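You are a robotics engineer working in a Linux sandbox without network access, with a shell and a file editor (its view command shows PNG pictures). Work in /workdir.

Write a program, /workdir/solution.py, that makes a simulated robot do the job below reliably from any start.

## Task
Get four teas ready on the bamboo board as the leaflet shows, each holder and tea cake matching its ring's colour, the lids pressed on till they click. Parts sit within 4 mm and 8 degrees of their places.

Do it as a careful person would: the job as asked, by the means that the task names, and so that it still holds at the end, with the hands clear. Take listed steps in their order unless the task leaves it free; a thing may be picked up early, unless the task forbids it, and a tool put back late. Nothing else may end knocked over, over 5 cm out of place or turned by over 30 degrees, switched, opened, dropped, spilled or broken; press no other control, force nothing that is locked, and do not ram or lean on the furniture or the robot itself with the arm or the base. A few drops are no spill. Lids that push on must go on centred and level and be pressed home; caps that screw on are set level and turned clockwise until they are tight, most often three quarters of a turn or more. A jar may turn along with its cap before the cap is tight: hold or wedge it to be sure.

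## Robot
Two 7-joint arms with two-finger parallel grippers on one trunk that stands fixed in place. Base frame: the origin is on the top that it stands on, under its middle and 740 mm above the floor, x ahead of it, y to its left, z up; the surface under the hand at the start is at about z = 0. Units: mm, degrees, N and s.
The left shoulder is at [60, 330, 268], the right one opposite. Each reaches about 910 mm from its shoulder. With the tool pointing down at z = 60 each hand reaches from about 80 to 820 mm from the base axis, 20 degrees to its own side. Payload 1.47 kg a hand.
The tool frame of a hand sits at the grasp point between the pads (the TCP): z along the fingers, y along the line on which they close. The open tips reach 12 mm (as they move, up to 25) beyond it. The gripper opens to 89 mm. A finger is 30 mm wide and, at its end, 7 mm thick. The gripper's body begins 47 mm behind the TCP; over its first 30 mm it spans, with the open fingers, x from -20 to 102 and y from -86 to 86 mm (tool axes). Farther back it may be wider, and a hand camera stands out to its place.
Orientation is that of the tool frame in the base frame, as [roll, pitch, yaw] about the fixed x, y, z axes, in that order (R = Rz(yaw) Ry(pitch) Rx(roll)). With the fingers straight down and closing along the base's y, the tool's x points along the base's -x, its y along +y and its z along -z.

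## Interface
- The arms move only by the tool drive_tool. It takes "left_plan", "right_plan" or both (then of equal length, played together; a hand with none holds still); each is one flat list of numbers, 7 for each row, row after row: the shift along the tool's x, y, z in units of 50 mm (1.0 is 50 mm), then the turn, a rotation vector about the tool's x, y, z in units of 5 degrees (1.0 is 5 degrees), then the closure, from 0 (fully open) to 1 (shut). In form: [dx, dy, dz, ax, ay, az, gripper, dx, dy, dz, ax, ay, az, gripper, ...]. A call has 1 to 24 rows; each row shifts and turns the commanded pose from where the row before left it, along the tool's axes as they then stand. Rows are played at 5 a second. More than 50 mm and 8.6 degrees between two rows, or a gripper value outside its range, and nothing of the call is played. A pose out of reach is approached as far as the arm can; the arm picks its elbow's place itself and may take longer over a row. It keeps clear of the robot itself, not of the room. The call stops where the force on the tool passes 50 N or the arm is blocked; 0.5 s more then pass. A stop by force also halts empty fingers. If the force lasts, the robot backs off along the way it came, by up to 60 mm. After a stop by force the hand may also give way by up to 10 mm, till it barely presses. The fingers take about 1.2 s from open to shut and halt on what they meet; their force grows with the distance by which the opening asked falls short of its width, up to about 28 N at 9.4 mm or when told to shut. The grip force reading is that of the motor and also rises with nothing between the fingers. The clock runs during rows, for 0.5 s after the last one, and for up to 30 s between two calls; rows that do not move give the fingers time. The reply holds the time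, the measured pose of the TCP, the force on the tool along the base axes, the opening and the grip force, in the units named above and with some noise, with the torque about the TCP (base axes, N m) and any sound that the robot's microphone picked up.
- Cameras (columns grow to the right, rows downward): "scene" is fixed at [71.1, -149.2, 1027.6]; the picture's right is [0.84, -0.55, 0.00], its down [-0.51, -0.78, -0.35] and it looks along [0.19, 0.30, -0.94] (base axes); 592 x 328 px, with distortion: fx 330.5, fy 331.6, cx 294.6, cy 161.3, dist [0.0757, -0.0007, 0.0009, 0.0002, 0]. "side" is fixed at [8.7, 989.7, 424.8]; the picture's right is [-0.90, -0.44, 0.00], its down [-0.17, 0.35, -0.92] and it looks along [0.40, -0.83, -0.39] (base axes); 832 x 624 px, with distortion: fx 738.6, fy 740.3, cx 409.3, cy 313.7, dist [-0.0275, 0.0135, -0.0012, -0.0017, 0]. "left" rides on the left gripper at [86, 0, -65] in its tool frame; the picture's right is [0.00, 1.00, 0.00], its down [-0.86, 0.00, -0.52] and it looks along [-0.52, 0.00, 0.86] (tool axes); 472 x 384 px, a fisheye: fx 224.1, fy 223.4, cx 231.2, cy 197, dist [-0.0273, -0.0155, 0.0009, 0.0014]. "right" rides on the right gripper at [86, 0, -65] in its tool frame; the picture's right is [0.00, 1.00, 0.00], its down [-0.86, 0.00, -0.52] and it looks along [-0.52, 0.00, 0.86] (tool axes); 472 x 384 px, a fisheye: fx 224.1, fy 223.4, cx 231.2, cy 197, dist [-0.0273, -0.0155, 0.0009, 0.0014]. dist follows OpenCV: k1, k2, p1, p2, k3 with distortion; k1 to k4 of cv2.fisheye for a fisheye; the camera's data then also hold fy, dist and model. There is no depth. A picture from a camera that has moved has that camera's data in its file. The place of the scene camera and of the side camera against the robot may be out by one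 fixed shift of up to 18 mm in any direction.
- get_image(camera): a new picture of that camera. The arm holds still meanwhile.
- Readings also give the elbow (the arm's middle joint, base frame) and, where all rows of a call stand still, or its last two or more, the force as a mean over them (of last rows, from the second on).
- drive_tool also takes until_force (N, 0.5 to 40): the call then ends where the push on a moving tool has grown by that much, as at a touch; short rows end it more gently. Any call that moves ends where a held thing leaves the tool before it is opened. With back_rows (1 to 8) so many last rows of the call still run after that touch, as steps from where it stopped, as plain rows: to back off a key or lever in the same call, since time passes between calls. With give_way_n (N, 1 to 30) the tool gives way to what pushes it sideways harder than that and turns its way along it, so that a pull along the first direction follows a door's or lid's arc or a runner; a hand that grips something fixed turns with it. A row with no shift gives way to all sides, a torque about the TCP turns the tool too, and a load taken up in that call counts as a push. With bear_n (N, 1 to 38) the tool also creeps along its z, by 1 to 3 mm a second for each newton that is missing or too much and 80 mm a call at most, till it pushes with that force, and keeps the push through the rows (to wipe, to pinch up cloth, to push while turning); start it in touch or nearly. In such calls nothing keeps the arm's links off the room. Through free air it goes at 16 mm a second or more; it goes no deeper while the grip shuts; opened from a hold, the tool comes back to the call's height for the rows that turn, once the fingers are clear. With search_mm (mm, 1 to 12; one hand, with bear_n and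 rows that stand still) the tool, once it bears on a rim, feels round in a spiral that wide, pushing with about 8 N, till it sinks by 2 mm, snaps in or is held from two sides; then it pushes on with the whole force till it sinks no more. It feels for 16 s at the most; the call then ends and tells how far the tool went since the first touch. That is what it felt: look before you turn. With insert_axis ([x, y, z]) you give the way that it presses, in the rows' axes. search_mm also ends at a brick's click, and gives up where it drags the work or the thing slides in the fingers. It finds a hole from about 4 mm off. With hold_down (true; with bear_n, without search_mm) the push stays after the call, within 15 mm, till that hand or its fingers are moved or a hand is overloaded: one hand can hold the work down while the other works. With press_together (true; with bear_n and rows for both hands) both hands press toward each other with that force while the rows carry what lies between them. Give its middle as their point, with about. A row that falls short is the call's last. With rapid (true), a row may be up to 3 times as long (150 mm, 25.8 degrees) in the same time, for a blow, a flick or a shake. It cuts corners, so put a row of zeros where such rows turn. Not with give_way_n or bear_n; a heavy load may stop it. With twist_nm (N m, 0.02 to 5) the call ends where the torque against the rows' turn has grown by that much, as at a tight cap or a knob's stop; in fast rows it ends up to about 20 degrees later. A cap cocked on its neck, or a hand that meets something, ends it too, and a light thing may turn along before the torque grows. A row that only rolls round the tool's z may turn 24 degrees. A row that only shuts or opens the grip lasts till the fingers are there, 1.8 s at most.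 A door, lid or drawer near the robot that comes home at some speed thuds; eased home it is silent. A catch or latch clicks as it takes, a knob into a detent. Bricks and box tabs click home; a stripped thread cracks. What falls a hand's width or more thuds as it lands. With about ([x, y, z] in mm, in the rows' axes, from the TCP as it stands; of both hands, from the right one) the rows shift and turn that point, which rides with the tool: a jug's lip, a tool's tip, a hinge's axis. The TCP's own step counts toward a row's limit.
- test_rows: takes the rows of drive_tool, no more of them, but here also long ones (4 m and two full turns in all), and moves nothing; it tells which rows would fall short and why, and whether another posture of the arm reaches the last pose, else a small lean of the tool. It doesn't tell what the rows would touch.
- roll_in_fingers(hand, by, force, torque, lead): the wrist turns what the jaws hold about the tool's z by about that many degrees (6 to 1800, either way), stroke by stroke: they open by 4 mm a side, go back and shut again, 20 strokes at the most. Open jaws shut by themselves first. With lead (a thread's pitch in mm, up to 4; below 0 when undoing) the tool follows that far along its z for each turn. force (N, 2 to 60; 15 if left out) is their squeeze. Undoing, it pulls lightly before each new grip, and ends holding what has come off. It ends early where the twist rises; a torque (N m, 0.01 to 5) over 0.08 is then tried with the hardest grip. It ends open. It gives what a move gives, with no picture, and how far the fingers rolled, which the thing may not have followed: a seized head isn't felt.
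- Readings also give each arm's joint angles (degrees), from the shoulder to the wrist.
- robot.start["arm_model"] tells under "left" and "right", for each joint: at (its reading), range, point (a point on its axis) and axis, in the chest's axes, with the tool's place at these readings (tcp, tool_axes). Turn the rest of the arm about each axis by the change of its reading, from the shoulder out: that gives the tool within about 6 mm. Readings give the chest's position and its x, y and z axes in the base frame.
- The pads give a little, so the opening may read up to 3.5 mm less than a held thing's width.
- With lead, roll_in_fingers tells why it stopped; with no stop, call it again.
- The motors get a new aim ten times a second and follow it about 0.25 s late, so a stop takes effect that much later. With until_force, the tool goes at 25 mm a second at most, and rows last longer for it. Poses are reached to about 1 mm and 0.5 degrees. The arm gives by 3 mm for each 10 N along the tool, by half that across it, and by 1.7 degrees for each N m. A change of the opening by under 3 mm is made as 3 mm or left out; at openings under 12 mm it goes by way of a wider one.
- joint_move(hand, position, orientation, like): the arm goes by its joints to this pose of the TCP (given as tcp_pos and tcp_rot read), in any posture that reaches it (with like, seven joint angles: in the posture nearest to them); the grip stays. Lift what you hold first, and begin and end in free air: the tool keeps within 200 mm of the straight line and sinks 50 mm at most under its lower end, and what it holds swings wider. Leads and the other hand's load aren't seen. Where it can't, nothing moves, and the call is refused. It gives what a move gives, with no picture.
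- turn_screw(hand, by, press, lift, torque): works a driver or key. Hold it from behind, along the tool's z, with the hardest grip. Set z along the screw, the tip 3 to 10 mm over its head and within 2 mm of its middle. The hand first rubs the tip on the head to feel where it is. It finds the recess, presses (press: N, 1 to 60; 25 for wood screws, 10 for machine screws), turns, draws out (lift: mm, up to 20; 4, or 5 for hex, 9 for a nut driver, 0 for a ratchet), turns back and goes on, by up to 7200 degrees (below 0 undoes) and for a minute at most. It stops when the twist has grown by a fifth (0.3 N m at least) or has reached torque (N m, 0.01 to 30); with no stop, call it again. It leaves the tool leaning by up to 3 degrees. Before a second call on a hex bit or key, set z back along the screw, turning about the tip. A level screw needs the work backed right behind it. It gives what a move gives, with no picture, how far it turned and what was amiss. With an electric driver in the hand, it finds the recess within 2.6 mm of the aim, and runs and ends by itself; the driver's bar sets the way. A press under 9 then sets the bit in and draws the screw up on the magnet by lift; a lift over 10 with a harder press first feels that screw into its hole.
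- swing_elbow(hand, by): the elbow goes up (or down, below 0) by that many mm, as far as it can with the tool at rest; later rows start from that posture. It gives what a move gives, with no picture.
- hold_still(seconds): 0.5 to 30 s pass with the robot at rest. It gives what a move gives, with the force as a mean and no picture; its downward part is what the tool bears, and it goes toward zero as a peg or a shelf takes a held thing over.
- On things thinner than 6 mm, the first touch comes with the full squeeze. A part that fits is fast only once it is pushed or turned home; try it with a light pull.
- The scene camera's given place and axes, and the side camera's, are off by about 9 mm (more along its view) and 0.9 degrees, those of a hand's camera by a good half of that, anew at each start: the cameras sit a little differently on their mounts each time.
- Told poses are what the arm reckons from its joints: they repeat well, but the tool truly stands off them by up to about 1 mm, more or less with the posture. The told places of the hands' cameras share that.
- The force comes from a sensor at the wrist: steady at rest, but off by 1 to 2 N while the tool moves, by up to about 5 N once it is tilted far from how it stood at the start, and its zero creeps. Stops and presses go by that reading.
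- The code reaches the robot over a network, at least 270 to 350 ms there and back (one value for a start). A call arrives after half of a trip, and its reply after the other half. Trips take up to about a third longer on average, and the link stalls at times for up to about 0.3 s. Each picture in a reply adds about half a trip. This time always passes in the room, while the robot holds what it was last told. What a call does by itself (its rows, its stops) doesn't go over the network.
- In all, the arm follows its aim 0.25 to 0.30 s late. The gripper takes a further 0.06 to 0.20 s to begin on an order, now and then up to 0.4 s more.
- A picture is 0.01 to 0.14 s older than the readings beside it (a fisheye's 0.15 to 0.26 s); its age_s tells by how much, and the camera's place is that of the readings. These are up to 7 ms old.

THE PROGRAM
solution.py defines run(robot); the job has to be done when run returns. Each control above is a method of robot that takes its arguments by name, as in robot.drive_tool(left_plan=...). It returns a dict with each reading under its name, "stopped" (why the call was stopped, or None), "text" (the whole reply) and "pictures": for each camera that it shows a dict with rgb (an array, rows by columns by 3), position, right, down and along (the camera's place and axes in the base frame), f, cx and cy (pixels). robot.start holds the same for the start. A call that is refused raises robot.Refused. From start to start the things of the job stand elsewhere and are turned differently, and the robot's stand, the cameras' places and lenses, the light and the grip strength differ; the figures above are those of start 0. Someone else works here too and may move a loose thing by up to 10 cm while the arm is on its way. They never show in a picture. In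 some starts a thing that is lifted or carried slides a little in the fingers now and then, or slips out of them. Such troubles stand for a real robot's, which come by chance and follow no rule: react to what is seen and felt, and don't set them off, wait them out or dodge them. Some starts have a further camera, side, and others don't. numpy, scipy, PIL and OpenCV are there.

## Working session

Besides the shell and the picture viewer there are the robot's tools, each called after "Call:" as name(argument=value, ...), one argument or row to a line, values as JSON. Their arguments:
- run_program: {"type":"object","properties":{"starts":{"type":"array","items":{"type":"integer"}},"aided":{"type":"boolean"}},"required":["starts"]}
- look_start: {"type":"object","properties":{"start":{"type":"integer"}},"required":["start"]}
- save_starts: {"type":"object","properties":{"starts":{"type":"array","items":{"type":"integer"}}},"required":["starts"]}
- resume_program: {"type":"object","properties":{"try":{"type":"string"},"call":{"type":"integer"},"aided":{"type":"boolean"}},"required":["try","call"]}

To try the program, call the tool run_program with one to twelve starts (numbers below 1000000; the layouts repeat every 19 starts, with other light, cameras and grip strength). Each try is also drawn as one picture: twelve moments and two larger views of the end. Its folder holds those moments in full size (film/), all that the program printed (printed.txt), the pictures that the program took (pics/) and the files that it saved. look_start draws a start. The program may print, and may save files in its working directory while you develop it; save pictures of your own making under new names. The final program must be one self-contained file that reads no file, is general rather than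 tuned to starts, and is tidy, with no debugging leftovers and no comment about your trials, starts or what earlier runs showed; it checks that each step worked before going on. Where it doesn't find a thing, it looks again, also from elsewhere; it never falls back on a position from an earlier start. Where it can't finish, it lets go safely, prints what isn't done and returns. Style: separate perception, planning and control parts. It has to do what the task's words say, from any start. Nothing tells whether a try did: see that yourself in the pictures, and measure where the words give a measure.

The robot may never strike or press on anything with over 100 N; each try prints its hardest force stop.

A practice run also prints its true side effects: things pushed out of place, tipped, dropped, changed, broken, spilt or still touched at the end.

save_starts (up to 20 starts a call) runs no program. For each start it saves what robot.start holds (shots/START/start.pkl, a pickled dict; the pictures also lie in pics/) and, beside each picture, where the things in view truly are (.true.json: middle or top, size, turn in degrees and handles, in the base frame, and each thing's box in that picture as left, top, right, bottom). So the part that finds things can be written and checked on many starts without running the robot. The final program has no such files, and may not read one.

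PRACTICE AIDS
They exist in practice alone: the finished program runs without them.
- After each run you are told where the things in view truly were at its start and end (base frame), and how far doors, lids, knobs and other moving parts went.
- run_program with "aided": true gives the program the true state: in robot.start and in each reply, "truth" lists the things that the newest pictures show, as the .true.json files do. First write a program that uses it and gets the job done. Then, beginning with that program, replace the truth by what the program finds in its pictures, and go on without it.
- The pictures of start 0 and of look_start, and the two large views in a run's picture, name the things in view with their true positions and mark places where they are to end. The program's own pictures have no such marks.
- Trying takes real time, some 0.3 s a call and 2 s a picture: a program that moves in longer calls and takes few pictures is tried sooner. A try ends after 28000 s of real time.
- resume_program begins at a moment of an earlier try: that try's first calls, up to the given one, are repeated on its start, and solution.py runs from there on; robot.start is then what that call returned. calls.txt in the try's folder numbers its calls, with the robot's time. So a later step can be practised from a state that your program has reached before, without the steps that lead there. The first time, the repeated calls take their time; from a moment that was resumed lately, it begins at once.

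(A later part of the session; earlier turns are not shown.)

```bash
cd /workdir && cat src/f_job.py && cat dev/tap.py dev/build.py dev/lab.py
```

```text
# =================================================================================================
# The job
# =================================================================================================

CARRY_PACE = 30.0
# Share of the allowed error up to which a placed part is left as it is.
GOOD_FIT = {'holder': 0.6, 'cup': 0.6, 'cake': 0.4, 'lid': 0.4}
MOST_PLACINGS = 4
MOST_SETBACKS = 8   # in a row, without a further part getting into its place
# Places from which a hand looks round: x, y outward from the board's middle, z, turn outward.
SURVEY = ((320, 330, 260, 90), (230, 170, 220, 0))
SEARCH = ((330, 60, 260, -90), (400, 280, 260, 140), (250, 520, 260, 0), (300, 480, 260, -60),
          (400, 100, 220, 110), (260, 60, 200, 20))


class Job:
    def __init__(self, robot):
        self.arms = [Arm(robot, 'right'), Arm(robot, 'left')]
        self.arm = None         # the one at work; the other is parked
        self.scene = Scene()
        self.transfer = None    # the plan for the part that was taken last
        self.hold = None        # the part in the hand, in the tool frame
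        self.placings = Counter()   # by kind and ring
        self.given_up = []      # plans that did not work out

    # ---- getting to know the table --------------------------------------------------------------

    def use(self, arm):
        if arm is not self.arm:
            for other in self.arms:
                if other is not arm:
                    other.park()
            self.arm = arm

    def look_from(self, pose):
        self.arm.go(pose, pace=CARRY_PACE if self.hold else 45)
        return self.arm.look()

    def hiding(self, view):
        return [view.tool.carrying(self.hold)] if self.hold else []

    def locate_board(self):
        for x, y in ((300, 20), (300, 160), (300, -120), (230, 60), (380, -40)):
            view = self.look_from(Pose.of((x, y, 260), 90 * self.arm.side))
            board = find_board(view, self.hiding(view), least=0.3)
            if board:
                return board
        raise Setback('the board is not to be seen')

    def calibrate_camera(self):
        """Finds how the camera sits on the hand, from views of the board all round."""
        arm, board = self.arm, self.scene.board or self.locate_board()
        views = []
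        for wrist, across, z in ((-110, -45, 130), (0, 0, 200), (0, 50, 130), (110, 45, 130)):
            turn = azimuth(board.centre - arm.shoulder) - wrist * arm.side
            place = at_height(board.centre + across * heading(turn + 90), z)
            views.append(self.look_from(Pose.of(place, turn)))
        correction, self.scene.board = calibrate(views, board)
        if correction is None:
            raise Setback('the views of the board disagree')
        arm.correction = correction

    def survey(self, places, until=lambda: False):
        """Looks over the working arm's half of the table."""
        arm, middle = self.arm, self.scene.board.centre[1]
        for x, y, z, turn in places:
            pose = Pose.of((x, middle + y * arm.side, z), turn * arm.side)
            if not until() and arm.can_go(pose):
                self.scene.update(self.look_from(pose))

    def search(self, kind):
        """Looks round with both hands till all the loose parts of a kind are found."""
        def found():
            return self.scene.accounts_for(kind)

        for places in (SURVEY, SEARCH):
            for arm in sorted(self.arms, key=lambda arm: arm is not self.arm):
                if not found():
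                    self.use(arm)
                    self.survey(places, until=found)

    # ---- taking a part --------------------------------------------------------------------------

    def arms_for(self, part):
        return sorted(self.arms, key=lambda arm: apart(arm.shoulder, part.base))

    def next_pair(self, kind):
        """The loose part of that kind and the ring that are handiest now."""
        scene = self.scene
        self.search(kind)
        pairs = [(part, ring) for ring in RING_AT if (kind, ring) not in scene.placed
                 for part in scene.supply(kind, ring)]
        if not pairs:
            raise Setback(f'a {kind} is not to be seen')

        def effort(pair):
            way = apart(pair[0].base, scene.board.ring(pair[1]))
            return way + 1000 * (way > 20 and self.arms_for(pair[0])[0] is not self.arm)

        return min(pairs, key=effort)

    def plan(self, part, ring):
        for arm in self.arms_for(part):
            self.use(arm)
            refused = [old for old in self.given_up if overlap(old.part, part)]
            for transfer in transfers(self.scene, part, ring, arm.shoulder):
                if any(transfer.resembles(other) for other in refused):
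                    continue
                way = arm.route_to(transfer.grasp) + way_on(arm.shoulder, self.scene, transfer)
                if arm.reaches(way, GRIP[part.kind].wide):
                    return transfer
                refused.append(transfer)
        raise Setback(f'no hand can take the {part}')

    def approach(self, kind):
        """Brings a hand over a part that it has just seen there, and gives the plan for it."""
        for _ in range(6):
            transfer = self.plan(*self.next_pair(kind))
            self.arm.gap_asked = GRIP[kind].wide
            self.scene.update(self.look_from(transfer.grasp.at_height(TRAVEL_Z)))
            transfer = revised(self.scene, transfer)
            if transfer:
                return transfer
        raise Setback(f'the {kind} does not stay where it was seen')

    def descend(self, transfer):
        """Goes down to the part, seeing on the way that it is still there; gives the plan anew."""
        arm, part = self.arm, transfer.part
        for height in (reach_in(part) + 12, 0):
            pose = transfer.grasp.shifted(height * UP)
            if arm.feel_to(pose, force=4):
                raise Setback(f'something is in the way to the {part}')
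            arm.follow([pose], within=1.2)
            seen = fit_close(arm.look(), transfer.part, self.scene.parts(part))
            if seen is None:
                raise Setback(f'the {part} is not where it was')
            transfer = transfer.aimed_at(seen)
        return transfer

    def take(self, transfer):
        arm, part = self.arm, transfer.part
        transfer = self.descend(transfer)
        hold = hold_after_grip(transfer, arm.pose)
        arm.grip(GRIP[part.kind].shut)
        if not arm.holds:
            raise Setback(f'the fingers missed the {part}')
        self.scene.loose.remove(part)
        self.transfer, self.hold = transfer, hold
        arm.rise_to(carry_height(hold))
        self.check_hold(arm.look())

    def check_hold(self, view):
        """Makes sure that the part is in the hand, and sees whether it has slid."""
        if not self.arm.holds:
            raise Setback(f'the {self.hold} has slipped out')
        self.hold = fit_held(view, self.hold, reach_in(self.hold) - 3) or self.hold

    # ---- putting it in place --------------------------------------------------------------------

    def seat(self):
        return self.scene.seat(self.hold, self.transfer.ring, self.transfer.turn)

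    def release_pose(self):
        return release_pose(self.hold, self.seat())

    def carry(self):
        """Carries the part to just above its seat, measuring both on the way."""
        arm, scene, kind = self.arm, self.scene, self.hold.kind
        height = carry_height(self.hold)
        arm.go(beside(self.release_pose(), kind, height), height, CARRY_PACE)
        view = arm.look()
        self.check_hold(view)
        found = scene.refit_board(view, self.hiding(view))
        if kind in RESTS_ON:
            found = scene.refit_placed(view, RESTS_ON[kind], self.transfer.ring, self.hiding(view))
        if not found:
            raise Setback(f'the place for the {self.hold} is not where it was')
        arm.follow([self.release_pose().at_height(carry_height(self.hold))], CARRY_PACE)
        for _ in range(3):
            above = self.release_pose().shifted(GRIP[kind].entry * UP)
            if arm.feel_to(above, force=4):
                raise Setback(f'something is in the way of the {self.hold}')
            arm.follow([above], within=0.9)
            self.check_hold(arm.look())
            if apart(self.release_pose().position, above.position) < 0.8:
                break

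    def set_down(self):
        """Lowers the part into its seat and lets go of it."""
        arm, kind = self.arm, self.hold.kind
        goal = self.release_pose()
        arm.heard = ''
        arm.feel_to(goal.shifted(4 * UP), force=4, pace=3)
        if kind == 'cake':
            arm.feel_to(goal, force=2, pace=1.5)
        elif arm.pose.position[2] < goal.position[2] + 6:
            arm.feel_to(goal.shifted(-4 * UP), force=3, pace=1.2)
        if arm.pose.position[2] > goal.position[2] + 6:
            raise Setback(f'the {self.hold} does not go in')
        if kind == 'lid':
            self.press_home()
        if kind == 'cake':
            self.drop_cake()
        else:
            arm.grip(GRIP[kind].wide)
        key = kind, self.transfer.ring
        self.scene.placed[key], self.hold = self.seat(), None
        self.placings[key] += 1
        arm.follow([goal.shifted(25 * UP)], pace=8)

    def drop_cake(self):
        """Opens no wider than the cup has room for, and feels that the cake has gone."""
        for gap in (29, 32):
            self.arm.grip(gap)
            self.arm.grip(GRIP['cake'].shut)
            if not self.arm.holds:
                return
        raise Setback('the cake does not leave the fingers')

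    def press_home(self):
        """Presses down in steps, keeping the hand from wandering, till the lid clicks."""
        arm = self.arm
        start, idle = arm.pose, arm.force[2]
        for _ in range(16):
            if 'snap' in arm.heard or arm.force[2] - idle > 30:
                break
            drift = at_height(start.position - arm.pose.position, 0)
            arm.nudge(0.8 * drift - 2 * UP)
        arm.follow([start.at_height(arm.pose.position[2] + 0.5)])
        if 'snap' not in arm.heard:
            raise Setback('the lid does not click')

    def check_placed(self, kind, ring):
        """Measures the part from above; one that is not at its ring is no longer counted."""
        if not self.seen_in_place(kind, ring):
            self.scene.unplace(kind, ring)
            raise Setback(f'the {kind} at the {ring} ring is not in place')

    def seen_in_place(self, kind, ring):
        arm, scene = self.arm, self.scene
        poses = [beside(Pose.of(scene.board.ring(ring), arm.aim.turn + swing), kind, TRAVEL_Z)
                 for swing in (0, 60, -60, 120, -120)]
        for pose in islice(filter(arm.can_go, poses), 2):
            view = self.look_from(pose)
            scene.refit_board(view)
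            if kind == 'cake':
                scene.refit_placed(view, 'cup', ring)
            if scene.refit_placed(view, kind, ring):
                return True
        return False

    def centre_cake(self, ring):
        """Slides a cake that came to rest off the middle there, under the shut finger tips."""
        arm, scene = self.arm, self.scene
        cake, cup = scene.placed['cake', ring], scene.placed['cup', ring]
        touch = Pose.of(cake.on_axis(cake.height + tip_reach(0)), arm.aim.turn)
        arm.grip(0)
        arm.go(touch.at_height(125), 125, within=1.2)
        arm.feel_to(touch.shifted(5 * UP), force=4)
        if arm.feel_to(touch.shifted(-4 * UP), force=3, pace=1.2):
            arm.nudge(-1.2 * UP)
            pressing = arm.aim
            for point in centring_stroke(cake.base, cup.base, scene.board.ring(ring)):
                arm.follow([pressing.shifted(at_height(point - cake.base, 0))], pace=1.5)
        arm.rise_to(125, pace=8)

    def centre_cup(self, ring):
        """Takes a closed cup by its lid, lifts it a little and sets it down in the middle."""
        arm, scene, grip = self.arm, self.scene, GRIP['lid']
        lid = scene.placed['lid', ring]
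        transfer = Transfer(lid, ring, grasp_pose(lid, arm.aim.turn, (0, 0, 0)), lid.turn)
        arm.gap_asked = grip.wide
        arm.go(transfer.grasp.at_height(TRAVEL_Z))
        transfer = self.descend(transfer)
        place = replace(lid, base=at_height(scene.best_middle(ring), lid.base[2]))
        goal = pose_for(hold_after_grip(transfer, arm.pose), place)
        arm.grip(grip.shut)
        arm.follow([arm.aim.shifted(3 * UP), goal.shifted(3 * UP)], pace=2, within=0.9)
        arm.feel_to(goal.shifted(-3 * UP), force=2, pace=1.2)
        arm.grip(grip.wide)
        arm.rise_to(TRAVEL_Z)

    def correct(self, kind, ring):
        """Has a part that is not well in its place moved there, or taken and set down anew."""
        scene, key = self.scene, (kind, ring)
        centre = {'cake': self.centre_cake, 'lid': self.centre_cup}.get(kind)
        while scene.avoidable_misfit(*key) > GOOD_FIT[kind] and self.placings[key] < MOST_PLACINGS:
            if centre is None:
                scene.loose.append(scene.placed.pop(key))
                return
            self.placings[key] += 1
            centre(ring)
            self.check_placed(*key)

    # ---- when a step goes wrong -----------------------------------------------------------------

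    def put_back(self):
        """Sets the part down where it was taken from."""
        arm, height = self.arm, carry_height(self.hold)
        place = self.transfer.part
        goal = pose_for(self.hold, place)
        arm.go(goal.at_height(height), height, CARRY_PACE)
        arm.feel_to(goal.shifted(-4 * UP), force=3)
        arm.grip(GRIP[place.kind].wide)
        self.hold = None
        self.scene.loose.append(place)
        self.given_up.append(self.transfer)
        arm.rise_to(TRAVEL_Z)

    def recover(self, setbacks):
        """Gets the hand clear and the knowledge of the table up to date."""
        arm, scene = self.arm, self.scene
        arm.aim = arm.pose
        arm.grip(arm.gap_asked)
        lost = None if arm.holds else self.hold
        if lost:
            self.hold = None
        if arm.holds and not self.hold:
            arm.grip(min(arm.gap + 16, OPEN))
        arm.rise_to(carry_height(self.hold) if self.hold else TRAVEL_Z, pace=15)
        if scene.board is None:
            return
        if self.hold is None:
            scene.update(arm.look())
        if lost and not scene.accounts_for(lost.kind):
            self.look_in_seats(lost)
        if setbacks > 1:
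            scene.move_board(self.locate_board())
        if self.hold and setbacks > 2:
            self.put_back()
            self.inspect()

    def look_in_seats(self, part):
        """Sees whether a part that slipped out has fallen into a place for its kind."""
        scene = self.scene
        for kind, ring in scene.missing():
            if kind == part.kind and part.colour in (ring, 'white'):
                scene.placed[kind, ring] = scene.seat(part, ring, self.transfer.turn)
                if not self.seen_in_place(kind, ring):
                    scene.unplace(kind, ring)
                elif kind == 'lid':     # it has yet to be pressed on
                    scene.loose.append(scene.placed.pop((kind, ring)))
                else:
                    self.correct(kind, ring)

    def inspect(self):
        """Sees that the uppermost part at each ring is still in its place."""
        for ring in RING_AT:
            stack = self.scene.stack(ring)
            if stack:
                self.use(self.arms_for(stack[-1])[0])
                self.check_placed(stack[-1].kind, ring)

    # ---- the whole ------------------------------------------------------------------------------

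    def get_ready(self):
        for arm in self.arms:
            if not arm.correction.any():
                self.use(arm)
                self.calibrate_camera()
                self.survey(SURVEY)

    def place_next(self):
        if self.hold is None:
            self.take(self.approach(self.scene.missing()[0][0]))
        kind, ring = self.hold.kind, self.transfer.ring
        self.carry()
        self.set_down()
        self.check_placed(kind, ring)
        self.correct(kind, ring)

    def work(self):
        """Places part after part, till all are seen in place or too much has gone wrong."""
        setbacks, fewest, upset = 0, len(self.scene.missing()), False
        while setbacks <= MOST_SETBACKS:
            try:
                if upset:
                    upset = False
                    self.recover(setbacks)
                self.get_ready()
                if not self.scene.missing():
                    self.inspect()
                    return
                self.place_next()
            except Setback as setback:
                print(f'Setback: {setback}.')
                setbacks, upset = setbacks + 1, True
            if len(self.scene.missing()) < fewest and not upset:
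                setbacks, fewest = 0, len(self.scene.missing())

    def leave(self):
        """Lets go safely and takes the hands away."""
        try:
            self.recover(0)
            if self.hold:
                self.put_back()
            self.arm.gap_asked = OPEN
            self.arm.park()
        except Setback as setback:
            print(f'The hand could not be taken away: {setback}.')

    def report(self):
        for kind, ring in self.scene.missing():
            print(f'Not done: the {kind} at the {ring} ring.')
        off = [key for key in self.scene.placed if self.scene.misfit(*key) > 1]
        for kind, ring in off:
            print(f'Not done: the {kind} at the {ring} ring is too far from its place.')
        if not self.scene.missing() and not off:
            print('All four teas are ready.')


def run(robot):
    job = Job(robot)
    job.work()
    job.leave()
    job.report()
import pickle, traceback
np.set_printoptions(precision=1,suppress=True,linewidth=200)
LOG=open('log.txt','w')
def log(*a): print(*a,file=LOG,flush=True)
class Tap:
    """records every picture with readings and truth"""
    def __init__(s,robot): s.r=robot; s.n=0; s.last=robot.start; s.truth=None; s.job=None; s.seen=[]; s.latest={}
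    def __getattr__(s,k): return getattr(s.r,k)
    def drive_tool(s,**kw):
        s.last=L=s.r.drive_tool(**kw); h='left' if 'left_plan' in kw else 'right'
        if L['stopped'] or L.get('heard') or 'until_force' in kw or len(kw[h+'_plan'])<=28 or s.job.hold is not None:
            log('      drive',h,len(kw[h+'_plan'])//7,{k:v for k,v in kw.items() if 'plan' not in k} or '',L[h+'_tcp_pos'],'F',L[h+'_contact_force'],'gap',L[h+'_finger_gap'],L[h+'_finger_force'],'t',L['time'],(L['stopped'] or '')[:110],L.get('heard') or '')
        if L.get('truth'): s.truth=L['truth']; s.watch(L['truth']); s.slide(L,h)
        return L
    def slide(s,L,h):
        hold=s.job.hold
        if hold is None: s.rel=None; return
        P=Pose(np.array(L[h+'_tcp_pos'],float),Rotation.from_euler('xyz',L[h+'_tcp_rot'],degrees=True).as_matrix())
        c=[t for t in L['truth'] if hold.kind in t['name'] and t['name'].startswith(hold.colour) and ('guest' in t['name'])==(hold.kind=='cup')]
        if not c: return
        t=min(c,key=lambda t:np.linalg.norm(np.array(t['centre'])-P.position)); rel=(np.array(t['centre'])-P.position)@P.axes
        if np.linalg.norm(rel)>130 or (hold.kind=='lid' and getattr(s,'rel',None) is None and np.linalg.norm(rel-hold.base)>14): return
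        if hold.kind=='lid' and getattr(s,'rel',None) is None and not STACK[-1:]==['take']: return
        if getattr(s,'rel',None) is None: s.rel=(rel,t['tilt'])
        if STACK[-1:]!=['drop_cake'] and (np.linalg.norm(rel-s.rel[0])>2.5 or abs(t['tilt']-s.rel[1])>2.5):
            log('      SLID',t['name'],rel-s.rel[0],'tilt',t['tilt'],'at',t['centre'],'t',L['time']); s.rel=(rel,t['tilt'])
    def watch(s,truth):
        now=[(t['name'],np.array(t['centre'],float),t['tilt']) for t in truth]
        for t in truth: s.latest[(t['name'],round(t['centre'][0]/40),round(t['centre'][1]/40))]=(s.last['time'],t)
        for n,c,tl in now:
            old=[np.linalg.norm(c-o) for m,o in s.seen if m==n]
            if not old or min(old)>3:
                s.seen.append((n,c))
                if old and s.last['time']>20 and not (s.job.hold is not None and s.job.hold.kind in n): log('      MOVED',n,c,'tilt',tl,'by',round(min(old)))
    def test_rows(s,**kw):
        r=s.r.test_rows(**kw)
        if 'every row is in reach' not in r['text']: log('      test',r['text'][:230].replace('\n',' '))
        return r
    def get_image(s,camera):
        r=s.r.get_image(camera=camera); s.truth=r.get('truth'); s.watch(s.truth or [])
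        arm=[a for a in s.job.arms if a.name==camera]
        pickle.dump(dict(pic=r['pictures'][camera],hand=camera,hold=s.job.hold and vars(s.job.hold),corr=arm and arm[0].correction,stack=list(STACK),scene=pickle.dumps(dump_scene(s.job.scene)),last={k:v for k,v in s.last.items() if k not in('pictures','truth')},truth=s.truth),open(f'v{s.n:03d}_{camera}_{STACK[-1] if STACK else ""}.pkl','wb'))
        log('      pic',s.n,*([s.last[camera+'_tcp_pos'],r['pictures'][camera]['position']-arm[0].pose.position-arm[0].pose.axes@CAMERA_AT] if arm else [])); s.n+=1
        return r
def dump_scene(sc): return dict(board=sc.board and vars(sc.board),loose=[vars(p) for p in sc.loose],placed={k:vars(p) for k,p in sc.placed.items()})
STACK=[]; TAP=None
def true_of(p):
    best=None
    for t in TAP.truth or []:
        if p.kind in t['name'] and t['name'].startswith(p.colour) and ('guest' in t['name'])==(p.kind=='cup'):
            c=np.array(t['centre'],float)
            if p.kind=='holder': c-=12*heading(t['yaw'])
            e=p.on_axis(p.height/2)-c
            if best is None or np.linalg.norm(e)<np.linalg.norm(best[0]): best=(e,t)
    if best is None or np.linalg.norm(best[0])>60: return ''
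    e,t=best
    return f' err {e} tilt {t["tilt"]}'+(f' dturn {wrap(p.turn-t["yaw"]):.1f}' if p.kind=='holder' else '')
def show(p): return f'{p} {p.base} turn {p.turn:.0f} tilt {p.tilt:.1f} match {p.match:.2f}'+true_of(p)
def traced(cls,name,after=None):
    f=getattr(cls,name)
    def g(self,*a,**k):
        if not after: log('  '*len(STACK)+name,*[x for x in a if isinstance(x,(str,Part))],f't={TAP.last["time"]}')
        if name not in('look_from','use'): STACK.append(name)
        try: r=f(self,*a,**k)
        except Setback as e: log('   SETBACK in',name,e); raise
        finally:
            if name not in('look_from','use'): STACK.pop()
        if after: after(self,r,*a)
        return r
    setattr(cls,name,g)
def verdict():
    L=sorted(TAP.latest.values(),key=lambda e:-e[0]); b=next((t for _,t in L if 'board' in t['name']),None)
    if b is None: return
    B=Board(at_height(b['centre'],18),b['yaw']); out=[]
    for kind in STEPS:
        row=[]
        for ring in RING_AT:
            def pos(t): return np.array(t['centre'],float)-12*heading(t['yaw'])*(kind=='holder')
            t=next((t for _,t in L if kind in t['name'] and ('guest' in t['name'])==(kind=='cup') and t['name'].split()[0] in(ring,'white') and apart(pos(t),B.ring(ring))<25),None)
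            row.append('--' if t is None else f"{apart(pos(t),B.ring(ring)):.1f}"+(f"/{wrap(t['yaw']-B.turn):.0f}" if kind=='holder' else '')+(f" z{t['foot_top_z'][0]}" if abs(t['foot_top_z'][0]-SEAT_Z[kind])>1 else '')+(f" tilt{t['tilt']}" if t['tilt']>2 else ''))
        out.append(kind+' '+' '.join(row))
    print('VERDICT',' | '.join(out)); log('VERDICT',' | '.join(out))
_run=run
def run(robot):
    global TAP
    TAP=Tap(robot); init=Job.__init__
    def new(self,robot): init(self,robot); TAP.job=self
    Job.__init__=new
    AFTER=dict(plan=lambda j,t,*a: log('    plan',j.arm.name,show(t.part),t.ring,f'turn {t.grasp.turn:.0f} lean {t.grasp.lean[1]:.0f} -> {wrap(t.turn-t.part.turn+t.grasp.turn):.0f}'),
       check_hold=lambda j,r,v: log('    hold',j.hold.base,show(v.tool.carrying(j.hold))),
       check_placed=lambda j,r,k,ring: log('    placed',show(j.scene.placed[k,ring]),'off ring',(j.scene.placed[k,ring].base-j.scene.board.ring(ring))[:2]),
       calibrate_camera=lambda j,r: log('    calibrated',j.arm.name,np.round(j.arm.correction,2).tolist(),j.scene.board),
       survey=lambda j,*r: [log('    loose',show(p)) for p in j.scene.loose])
    for n,f in list(vars(Job).items()):
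        if callable(f) and not n.startswith('_') and n not in ('run','nearest_arm','next_pair','release_pose','seat','missing','place_next','look_from','use','park','hiding','arms_for','get_ready','work','search','report'): traced(Job,n,AFTER.get(n))
    traced(Scene,'refit_placed',lambda s,r,v,k,ring,*a: log('    refit',r,show(s.placed[k,ring])) if (k,ring) in s.placed else 0)
    traced(Scene,'refit_board',lambda s,r,*a: log('    board',r,s.board.centre,round(s.board.turn,1)))
    close=fit_close
    def logged(view,part,others):
        r=close(view,part,others); log('    close',r and show(r)); return r
    globals()['fit_close']=logged
    try: _run(TAP); verdict()
    except Exception: print(traceback.format_exc()[-300:]); log(traceback.format_exc())
import sys,glob
s=''.join(open(f).read() for f in sorted(glob.glob('/workdir/src/*.py')))
open('/workdir/dev/core.py','w').write(s)
for extra in sys.argv[1:]: s+='\n\n'+open(f'/workdir/dev/{extra}.py').read()
open('/workdir/solution.py','w').write(s)
import sys,pickle,glob,time,os; sys.path.insert(0,'/workdir/dev')
import core
from core import *
np.set_printoptions(precision=2,suppress=True,linewidth=200)
def load(f):
    d=pickle.load(open(f,'rb')); d.setdefault('hand','left' if 'left' in f else 'right'); d['file']=f; return d
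def tool(d):
    h=d['hand']; return Pose(np.array(d['last'][h+'_tcp_pos'],float),Rotation.from_euler('xyz',d['last'][h+'_tcp_rot'],degrees=True).as_matrix())
def view(d,corr=np.zeros(6)): return View(d['pic'],tool(d),d['last'][d['hand']+'_finger_gap'],corr)
def truth_parts(tr,off=12):
    out=[]
    for t in tr:
        n=t['name']; c=np.array(t['centre'],float)
        kind='holder' if 'holder' in n else 'cake' if 'cake' in n else 'lid' if 'lid' in n else 'cup' if 'guest cup' in n else None
        if not kind: continue
        if kind=='holder': c=c-off*heading(t['yaw'])
        p=Part(kind,n.split()[0],at_height(c,t['foot_top_z'][0]),turned(t["yaw"]*UP),match=1.0); p.true_tilt=t['tilt']; out.append(p)
    return out
def truth_board(tr):
    for t in tr:
        if 'board' in t['name']: return Board(at_height(t['centre'],18),t['yaw'])
def calib(run,h):
    D=[load(f) for f in sorted(glob.glob(f'{run}/v*_{h}_cal*.pkl')+glob.glob(f'{run}/v*_{h}_first.pkl'))]
    V=[view(d) for d in D]
    return calibrate(V,truth_board(D[0]['truth'])),truth_board(D[0]['truth'])
def draw(v,rgb,parts,scale=3,gain=1.5,others=None):
    im=cv2.resize(np.clip(rgb[:,:,::-1]*float(gain),0,255).astype(np.uint8),None,fx=scale,fy=scale,interpolation=cv2.INTER_CUBIC)
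    for p in parts:
        pts,n,off,sh=part_edges(v,p,1.5,[q for q in (others or parts) if q is not p])
        for (u,w),o in zip((v.project(pts)[0]+.5)*scale-.5,off):
            cv2.circle(im,(int(round(u)),int(round(w))),1,(255,0,255) if np.isfinite(o) else (0,0,255),-1)
    return im
def crop(v,im,p,scale,size=480):
    u=(v.project(p.on_axis(p.height/2))[0]*scale).astype(int)+size
    return cv2.copyMakeBorder(im,size,size,size,size,0)[u[1]-size//2:u[1]+size//2,u[0]-size//2:u[0]+size//2]
def sheet(ims,cols,out='/tmp/m.png'):
    ims=list(ims)
    while len(ims)%cols: ims.append(ims[0]*0)
    cv2.imwrite(out,np.vstack([np.hstack(ims[i:i+cols]) for i in range(0,len(ims),cols)]))
```

```bash
cd /workdir && ls runs | tail -30 && cat dev/t25.py dev/t15.py dev/t21.py dev/t24.py
```

```text
018_start5
018_start7
019_start20
019_start23
019_start25
019_start27
019_start3
019_start5
020_start20
021_start20
022_start23
023_start17
023_start18
023_start23
023_start4
023_start5
023_start8
024_start27
025_start28
025_start29
025_start30
025_start32
025_start33
025_start34
025_start36
025_start38
025_start39
025_start40
025_start44
025_start45
# in-hand fit errors from logs: t25.py runglob
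import sys,glob,re,numpy as np,collections
R=collections.defaultdict(list)
for g in sys.argv[1:]:
  for f in sorted(glob.glob(f'runs/{g}/log.txt')):
    n=0
    for l in open(f):
        if l.strip().startswith('pic '): n=int(l.split()[1])
        m=re.match(r' +hold (\[.*?\]) \w+ (\w+) \[.*?\] turn \S+ tilt (\S+) match (\S+) err \[(.*?)\] tilt (\d+)',l)
        if m:
            e=np.array(m[5].split(),float); dt=float(m[3])-int(m[6]); R[m[2]].append((np.hypot(*e[:2]),e[2],dt,float(m[4])))
            if (np.hypot(*e[:2])>2.2 or abs(e[2])>2.5 or abs(dt)>2.5) and 'start34' not in f: print(f[5:-8],n,l.strip()[:150])
for k,v in R.items(): v=np.array(v); print(k,len(v),'xy',np.percentile(v[:,0],[50,90,99]).round(1),'z',np.percentile(v[:,1],[1,50,99]).round(1),'tilt',np.percentile(abs(v[:,2]),[50,90,99]).round(1))
from lab import *
# t15 rundir:n ... : overlays the program's hold (or truth) on tapped pictures
ims=[]
for a in sys.argv[1:]:
    if ':' in a: r,a=a.split(':')
    d=load(glob.glob(f'runs/{r}/v{int(a):03d}*')[0]); v=view(d,d['corr'])
    P=[v.tool.carrying(Part(**d['hold']))] if d.get('hold') else [q for q in truth_parts(d['truth'] or []) if apart(q.base,v.tool.position)<30]
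    im=draw(v,d['pic']['rgb'],P,2,1.2)[200:760,220:720]; cv2.putText(im,d['file'].split('/')[-1][:-4]+f" gap {d['last'][d['hand']+'_finger_gap']}",(3,14),0,.5,(0,255,255),1); ims.append(im)
sheet(ims,min(4,len(ims)))
# history of true offsets at each ring:  t21.py run
from lab import *
for run in sys.argv[1:]:
    print('==',run); last={}; hist={}
    B=None
    for f in sorted(glob.glob(f'runs/{run}/v*.pkl')):
        d=pickle.load(open(f,'rb')); tr=d['truth']
        if not tr: continue
        B=truth_board(tr) or B
        if B is None: continue
        for p in truth_parts(tr):
            for ring in RING_AT:
                o=(p.base-B.ring(ring))[:2]
                if np.linalg.norm(o)<12 and abs(p.base[2]-SEAT_Z[p.kind])<3:
                    k=(ring,p.kind)
                    if k not in last or np.linalg.norm(o-last[k])>1.1:
                        last[k]=o; hist.setdefault(k,[]).append(f"{os.path.basename(f)[1:4]}({o[0]:.0f},{o[1]:.0f})")
    for ring in RING_AT: print(ring,' | '.join(k+' '+' '.join(hist.get((ring,k),[])) for k in STEPS))
# cake drops: t24.py runglob
from lab import *
import re
np.set_printoptions(precision=1)
for run in sorted(glob.glob(f'runs/{sys.argv[1]}')):
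    L=open(f'{run}/log.txt').read().split('\n'); F=sorted(glob.glob(f'{run}/v*.pkl'))
    for i,l in enumerate(L):
        if l.strip().startswith('drop_cake'):
            n=max(int(x.split()[1]) for x in L[:i] if x.strip().startswith('pic '))
            a,b=load(F[n]),load(F[n+1]); T=tool(a)
            def get(d,kind): return min((p for p in truth_parts(d['truth']) if p.kind==kind),key=lambda p:apart(p.base,T.position))
            ax=heading(np.array([T.turn,T.turn-90])); loc=lambda p: ax@(p.base-T.position)
            g=[re.search(r'F (\[.*?\]) gap (\S+) (\S+)',x).groups() for x in L[i-1:i+3] if 'drive' in x]
            print(run[5:].ljust(12),a['hand'][0],'turn',str(round(T.turn)).rjust(4),'cake',loc(get(a,'cake')),get(a,'cake').true_tilt,'cup',loc(get(a,'cup')),'-> cake',loc(get(b,'cake')),'cup',loc(get(b,'cup')),*[f'{x[0].replace(" ","")} {x[1]}' for x in g[:2]])
```

```bash
cd /workdir && python3 dev/t25.py '025*' | tail -50; python3 dev/t15.py 025_start34:126 127 128 143; grep -h SLID runs/02*/log.txt | grep -i lid | head -30
```

```text
025_start28 42 hold [18.9  0.  48.2] blue holder [175.9 357.3  99.4] turn 120 tilt 0.0 match 0.81 err [-2.1  0.7  0.4] tilt 0 dturn -0.2
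025_start28 44 hold [18.9 -0.  48.2] blue holder [231.5 -19.9  26.4] turn -90 tilt 0.2 match 0.77 err [ 1.5 -1.8  0.4] tilt 0 dturn -0.2
025_start29 73 hold [-4.2  0.2 33.7] red cake [178.6 161.5 116.3] turn -50 tilt 0.2 match 0.97 err [-2.4  1.5 -2.9] tilt 0
025_start29 74 hold [-4.2  0.2 33.7] red cake [226.7 102.3  95.9] turn -50 tilt 0.2 match 0.95 err [-2.3  2.3 -2.3] tilt 0
025_start29 88 hold [ 1.2 -0.  27.5] blue cake [190.8 -74.6 120.9] turn 50 tilt 0.4 match 0.97 err [ 1.8  1.5 -0.3] tilt 0
025_start29 89 hold [ 1.2 -0.  27.5] blue cake [230.3  -7.9  95.7] turn 50 tilt 0.2 match 0.95 err [1.3 2.  0.5] tilt 0
025_start29 103 hold [ 1.   0.3 33.2] white lid [335.   -4.8  91.5] turn 100 tilt 6.4 match 0.77 err [ 0.6  0.4 -2.4] tilt 0
025_start29 104 hold [ 1.   0.3 33.2] white lid [335.4  -5.1  93.6] turn 100 tilt 0.2 match 0.73 err [ 1.4  0.8 -3.2] tilt 6
025_start32 103 hold [ 0.1  0.3 34. ] white lid [329.5 -20.5  89.9] turn 100 tilt 1.3 match 0.66 err [ 0.6  0.3 -3.9] tilt 0
025_start32 104 hold [ 0.3  0.4 32.8] white lid [329.2 -19.7  95.3] turn 100 tilt 4.8 match 0.70 err [ 0.7  0.7 -2.5] tilt 1
025_start32 105 hold [ 0.3  0.4 32.8] white lid [329.7 -19.9  94.3] turn 100 tilt 0.1 match 0.80 err [ 0.6  0.1 -2.4] tilt 6
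025_start33 135 hold [-0.2  0.1 33.1] white lid [195.5 153.  116.9] turn -70 tilt 5.9 match 0.71 err [-0.1 -0.3 -2.9] tilt 0
025_start33 136 hold [-0.2  0.1 33.1] white lid [243.3  96.7  94.5] turn -70 tilt 0.1 match 0.69 err [ 0.3 -0.3 -2.2] tilt 6
025_start36 118 hold [ 0.7 -0.1 34. ] white lid [372.1  94.2 115.8] turn -110 tilt 5.8 match 0.75 err [-0.3 -0.1 -4. ] tilt 0
025_start36 119 hold [ 0.7 -0.1 34. ] white lid [323.1  36.6  93.5] turn -110 tilt 0.3 match 0.76 err [ 0.1  0.6 -3.3] tilt 6
025_start38 128 hold [ 1.1  0.3 34.4] white lid [309.8 197.   89.7] turn -120 tilt 0.7 match 0.63 err [-0.2  0.1 -5.1] tilt 0
025_start38 134 hold [ 0.   0.3 34.3] white lid [231.3 266.5 116.2] turn -150 tilt 5.8 match 0.67 err [-0.4  1.3 -4.6] tilt 0
025_start38 135 hold [ 0.   0.3 34.3] white lid [206.7 196.3  94.2] turn -150 tilt 0.1 match 0.65 err [-0.3  1.3 -4.6] tilt 5
025_start40 38 hold [ 6.4 -0.  45. ] red holder [ 226.4 -328.9  104.2] turn -77 tilt 0.0 match 0.66 err [-1.7 -1.6 -0.8] tilt 3 dturn -0.6
025_start40 40 hold [ 7.2  1.6 44.2] red holder [243.4  95.6  25.2] turn -89 tilt 0.3 match 0.69 err [-0.  -1.3 -0.8] tilt 3 dturn -2.3
025_start40 119 hold [ 2.1  0.3 33.1] white lid [344.7  95.4  92.2] turn -110 tilt 7.4 match 0.65 err [-0.5  0.3 -2.6] tilt 0
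025_start40 120 hold [ 2.1  0.3 33.1] white lid [346.1  95.8  94.1] turn -110 tilt 0.3 match 0.64 err [-0.9  0.8 -2.6] tilt 7
025_start40 126 hold [ 1.3  0.2 34.5] white lid [194.5 152.8 115.5] turn -70 tilt 6.7 match 0.63 err [-0.2 -0.4 -3.3] tilt 0
025_start40 127 hold [ 1.3  0.2 34.5] white lid [242.3  97.   93.7] turn -70 tilt 0.2 match 0.70 err [-0.7 -0.  -3.1] tilt 7
025_start45 120 hold [ 0.5  0.2 34.7] white lid [339.1  98.9  90.2] turn -110 tilt 2.6 match 0.64 err [-0.6  0.2 -4.6] tilt 0
025_start45 121 hold [ 1.1  0.2 33.1] white lid [339.1  98.5  96.1] turn -110 tilt 4.3 match 0.71 err [-0.5  0.1 -2.6] tilt 2
025_start45 122 hold [ 1.1  0.2 33.1] white lid [339.6  99.1  94.4] turn -110 tilt 0.1 match 0.72 err [-0.4  0.1 -2.4] tilt 7
holder 149 xy [0.7 1.4 2.3] z [-0.9  0.5  1.3] tilt [0.1 0.3 3.2]
cup 146 xy [0.7 1.2 1.9] z [-1.4  0.   1.7] tilt [0.7 0.9 1. ]
cake 145 xy [0.6 1.4 2.6] z [-2.2  0.   2.2] tilt [0.2 0.5 0.8]
lid 125 xy [0.7 1.4 1.8] z [-4.6 -0.1  0.7] tilt [0.2 5.9 7.8]
      SLID yellow cup holder [ 1.2 -2.2  0.6] tilt 0 at [334.0, -19.0, 47.0] t 266.1
      SLID red tea cake [-0.1 -0.8  3.9] tilt 0 at [181.0, 160.0, 129.0] t 563.4
      SLID white cup lid [ 1.  -0.7 -0.8] tilt 6 at [334.0, -6.0, 106.0] t 801.0
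      SLID white cup lid [0.  0.2 0.3] tilt 3 at [334.0, -5.0, 93.0] t 808.6
      SLID white cup lid [-4.2 -0.7  1.2] tilt 0 at [336.0, -9.0, 91.0] t 817.2
      SLID blue cup holder [-64.4 -30.1  89.9] tilt 0 at [250.0, 91.0, 39.0] t 183.8
      SLID red cup holder [-1.4  0.3 -0.8] tilt 3 at [244.0, 133.0, 81.0] t 325.6
      SLID red cup holder [-2.4  0.  -0.7] tilt 0 at [244.0, 133.0, 124.0] t 364.6
      SLID red cup holder [-0.4 -0.2 -0.6] tilt 3 at [243.0, 133.0, 81.0] t 367.7
      SLID red cup holder [ 1.5 -0.3  0. ] tilt 0 at [223.0, -285.0, 26.0] t 394.3
      SLID white guest cup [ 1.1  0.  -5.1] tilt 0 at [327.0, 1.0, 146.0] t 550.2
      SLID white guest cup [ 0.4  0.8 -7.2] tilt 0 at [211.0, -56.0, 148.0] t 400.5
      SLID white cup lid [ 0.3 -0.5  0.3] tilt 6 at [329.0, -20.0, 106.0] t 787.5
      SLID white cup lid [-0.5  0.1 -1.2] tilt 3 at [329.0, -20.0, 93.0] t 796.5
      SLID white cup lid [-3.   0.3  1.5] tilt 0 at [331.0, -23.0, 91.0] t 803.2
      SLID white cup lid [ 0.9  0.2 -0.6] tilt 6 at [243.0, 96.0, 129.0] t 1046.2
      SLID white cup lid [ 0.4 -0.2  0.7] tilt 1 at [244.0, 96.0, 95.0] t 1053.2
      SLID blue cup holder [ 0.2 -1.  -2.6] tilt 5 at [245.0, -28.0, 126.0] t 185.1
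      SLID blue cup holder [0.5 1.2 1.7] tilt 0 at [242.0, -28.0, 29.0] t 202.8
      SLID white cup lid [ 0.4  0.3 -0.4] tilt 6 at [347.0, 95.0, 106.0] t 905.2
      SLID white cup lid [-0.2  0.  -0.2] tilt 2 at [347.0, 95.0, 93.0] t 911.1
      SLID white cup lid [ 0.2 -0.3  0. ] tilt 8 at [193.0, 156.0, 129.0] t 960.2
      SLID white cup lid [-0.7 -0.1 -0.6] tilt 5 at [241.0, 98.0, 98.0] t 968.3
      SLID white cup lid [0.2 0.4 1. ] tilt 2 at [243.0, 97.0, 95.0] t 975.0
      SLID white cup lid [ 0.3 -0.2  0. ] tilt 5 at [192.0, 157.0, 128.0] t 993.8
      SLID white cup lid [-0.5 -0.2  0. ] tilt 2 at [240.0, 99.0, 95.0] t 1008.7
      SLID white cup lid [ 1.2 -0.  -0.3] tilt 5 at [300.0, 20.0, 236.0] t 1032.0
      SLID white cup lid [-0.4  0.2  0.3] tilt 2 at [240.0, 99.0, 96.0] t 1049.7
      SLID white cup lid [ 0.5  0.5 -0.2] tilt 6 at [300.0, 21.0, 237.0] t 1076.3
      SLID white cup lid [-0.8 -0.1  0.3] tilt 3 at [339.0, 428.0, 129.0] t 1081.6
```

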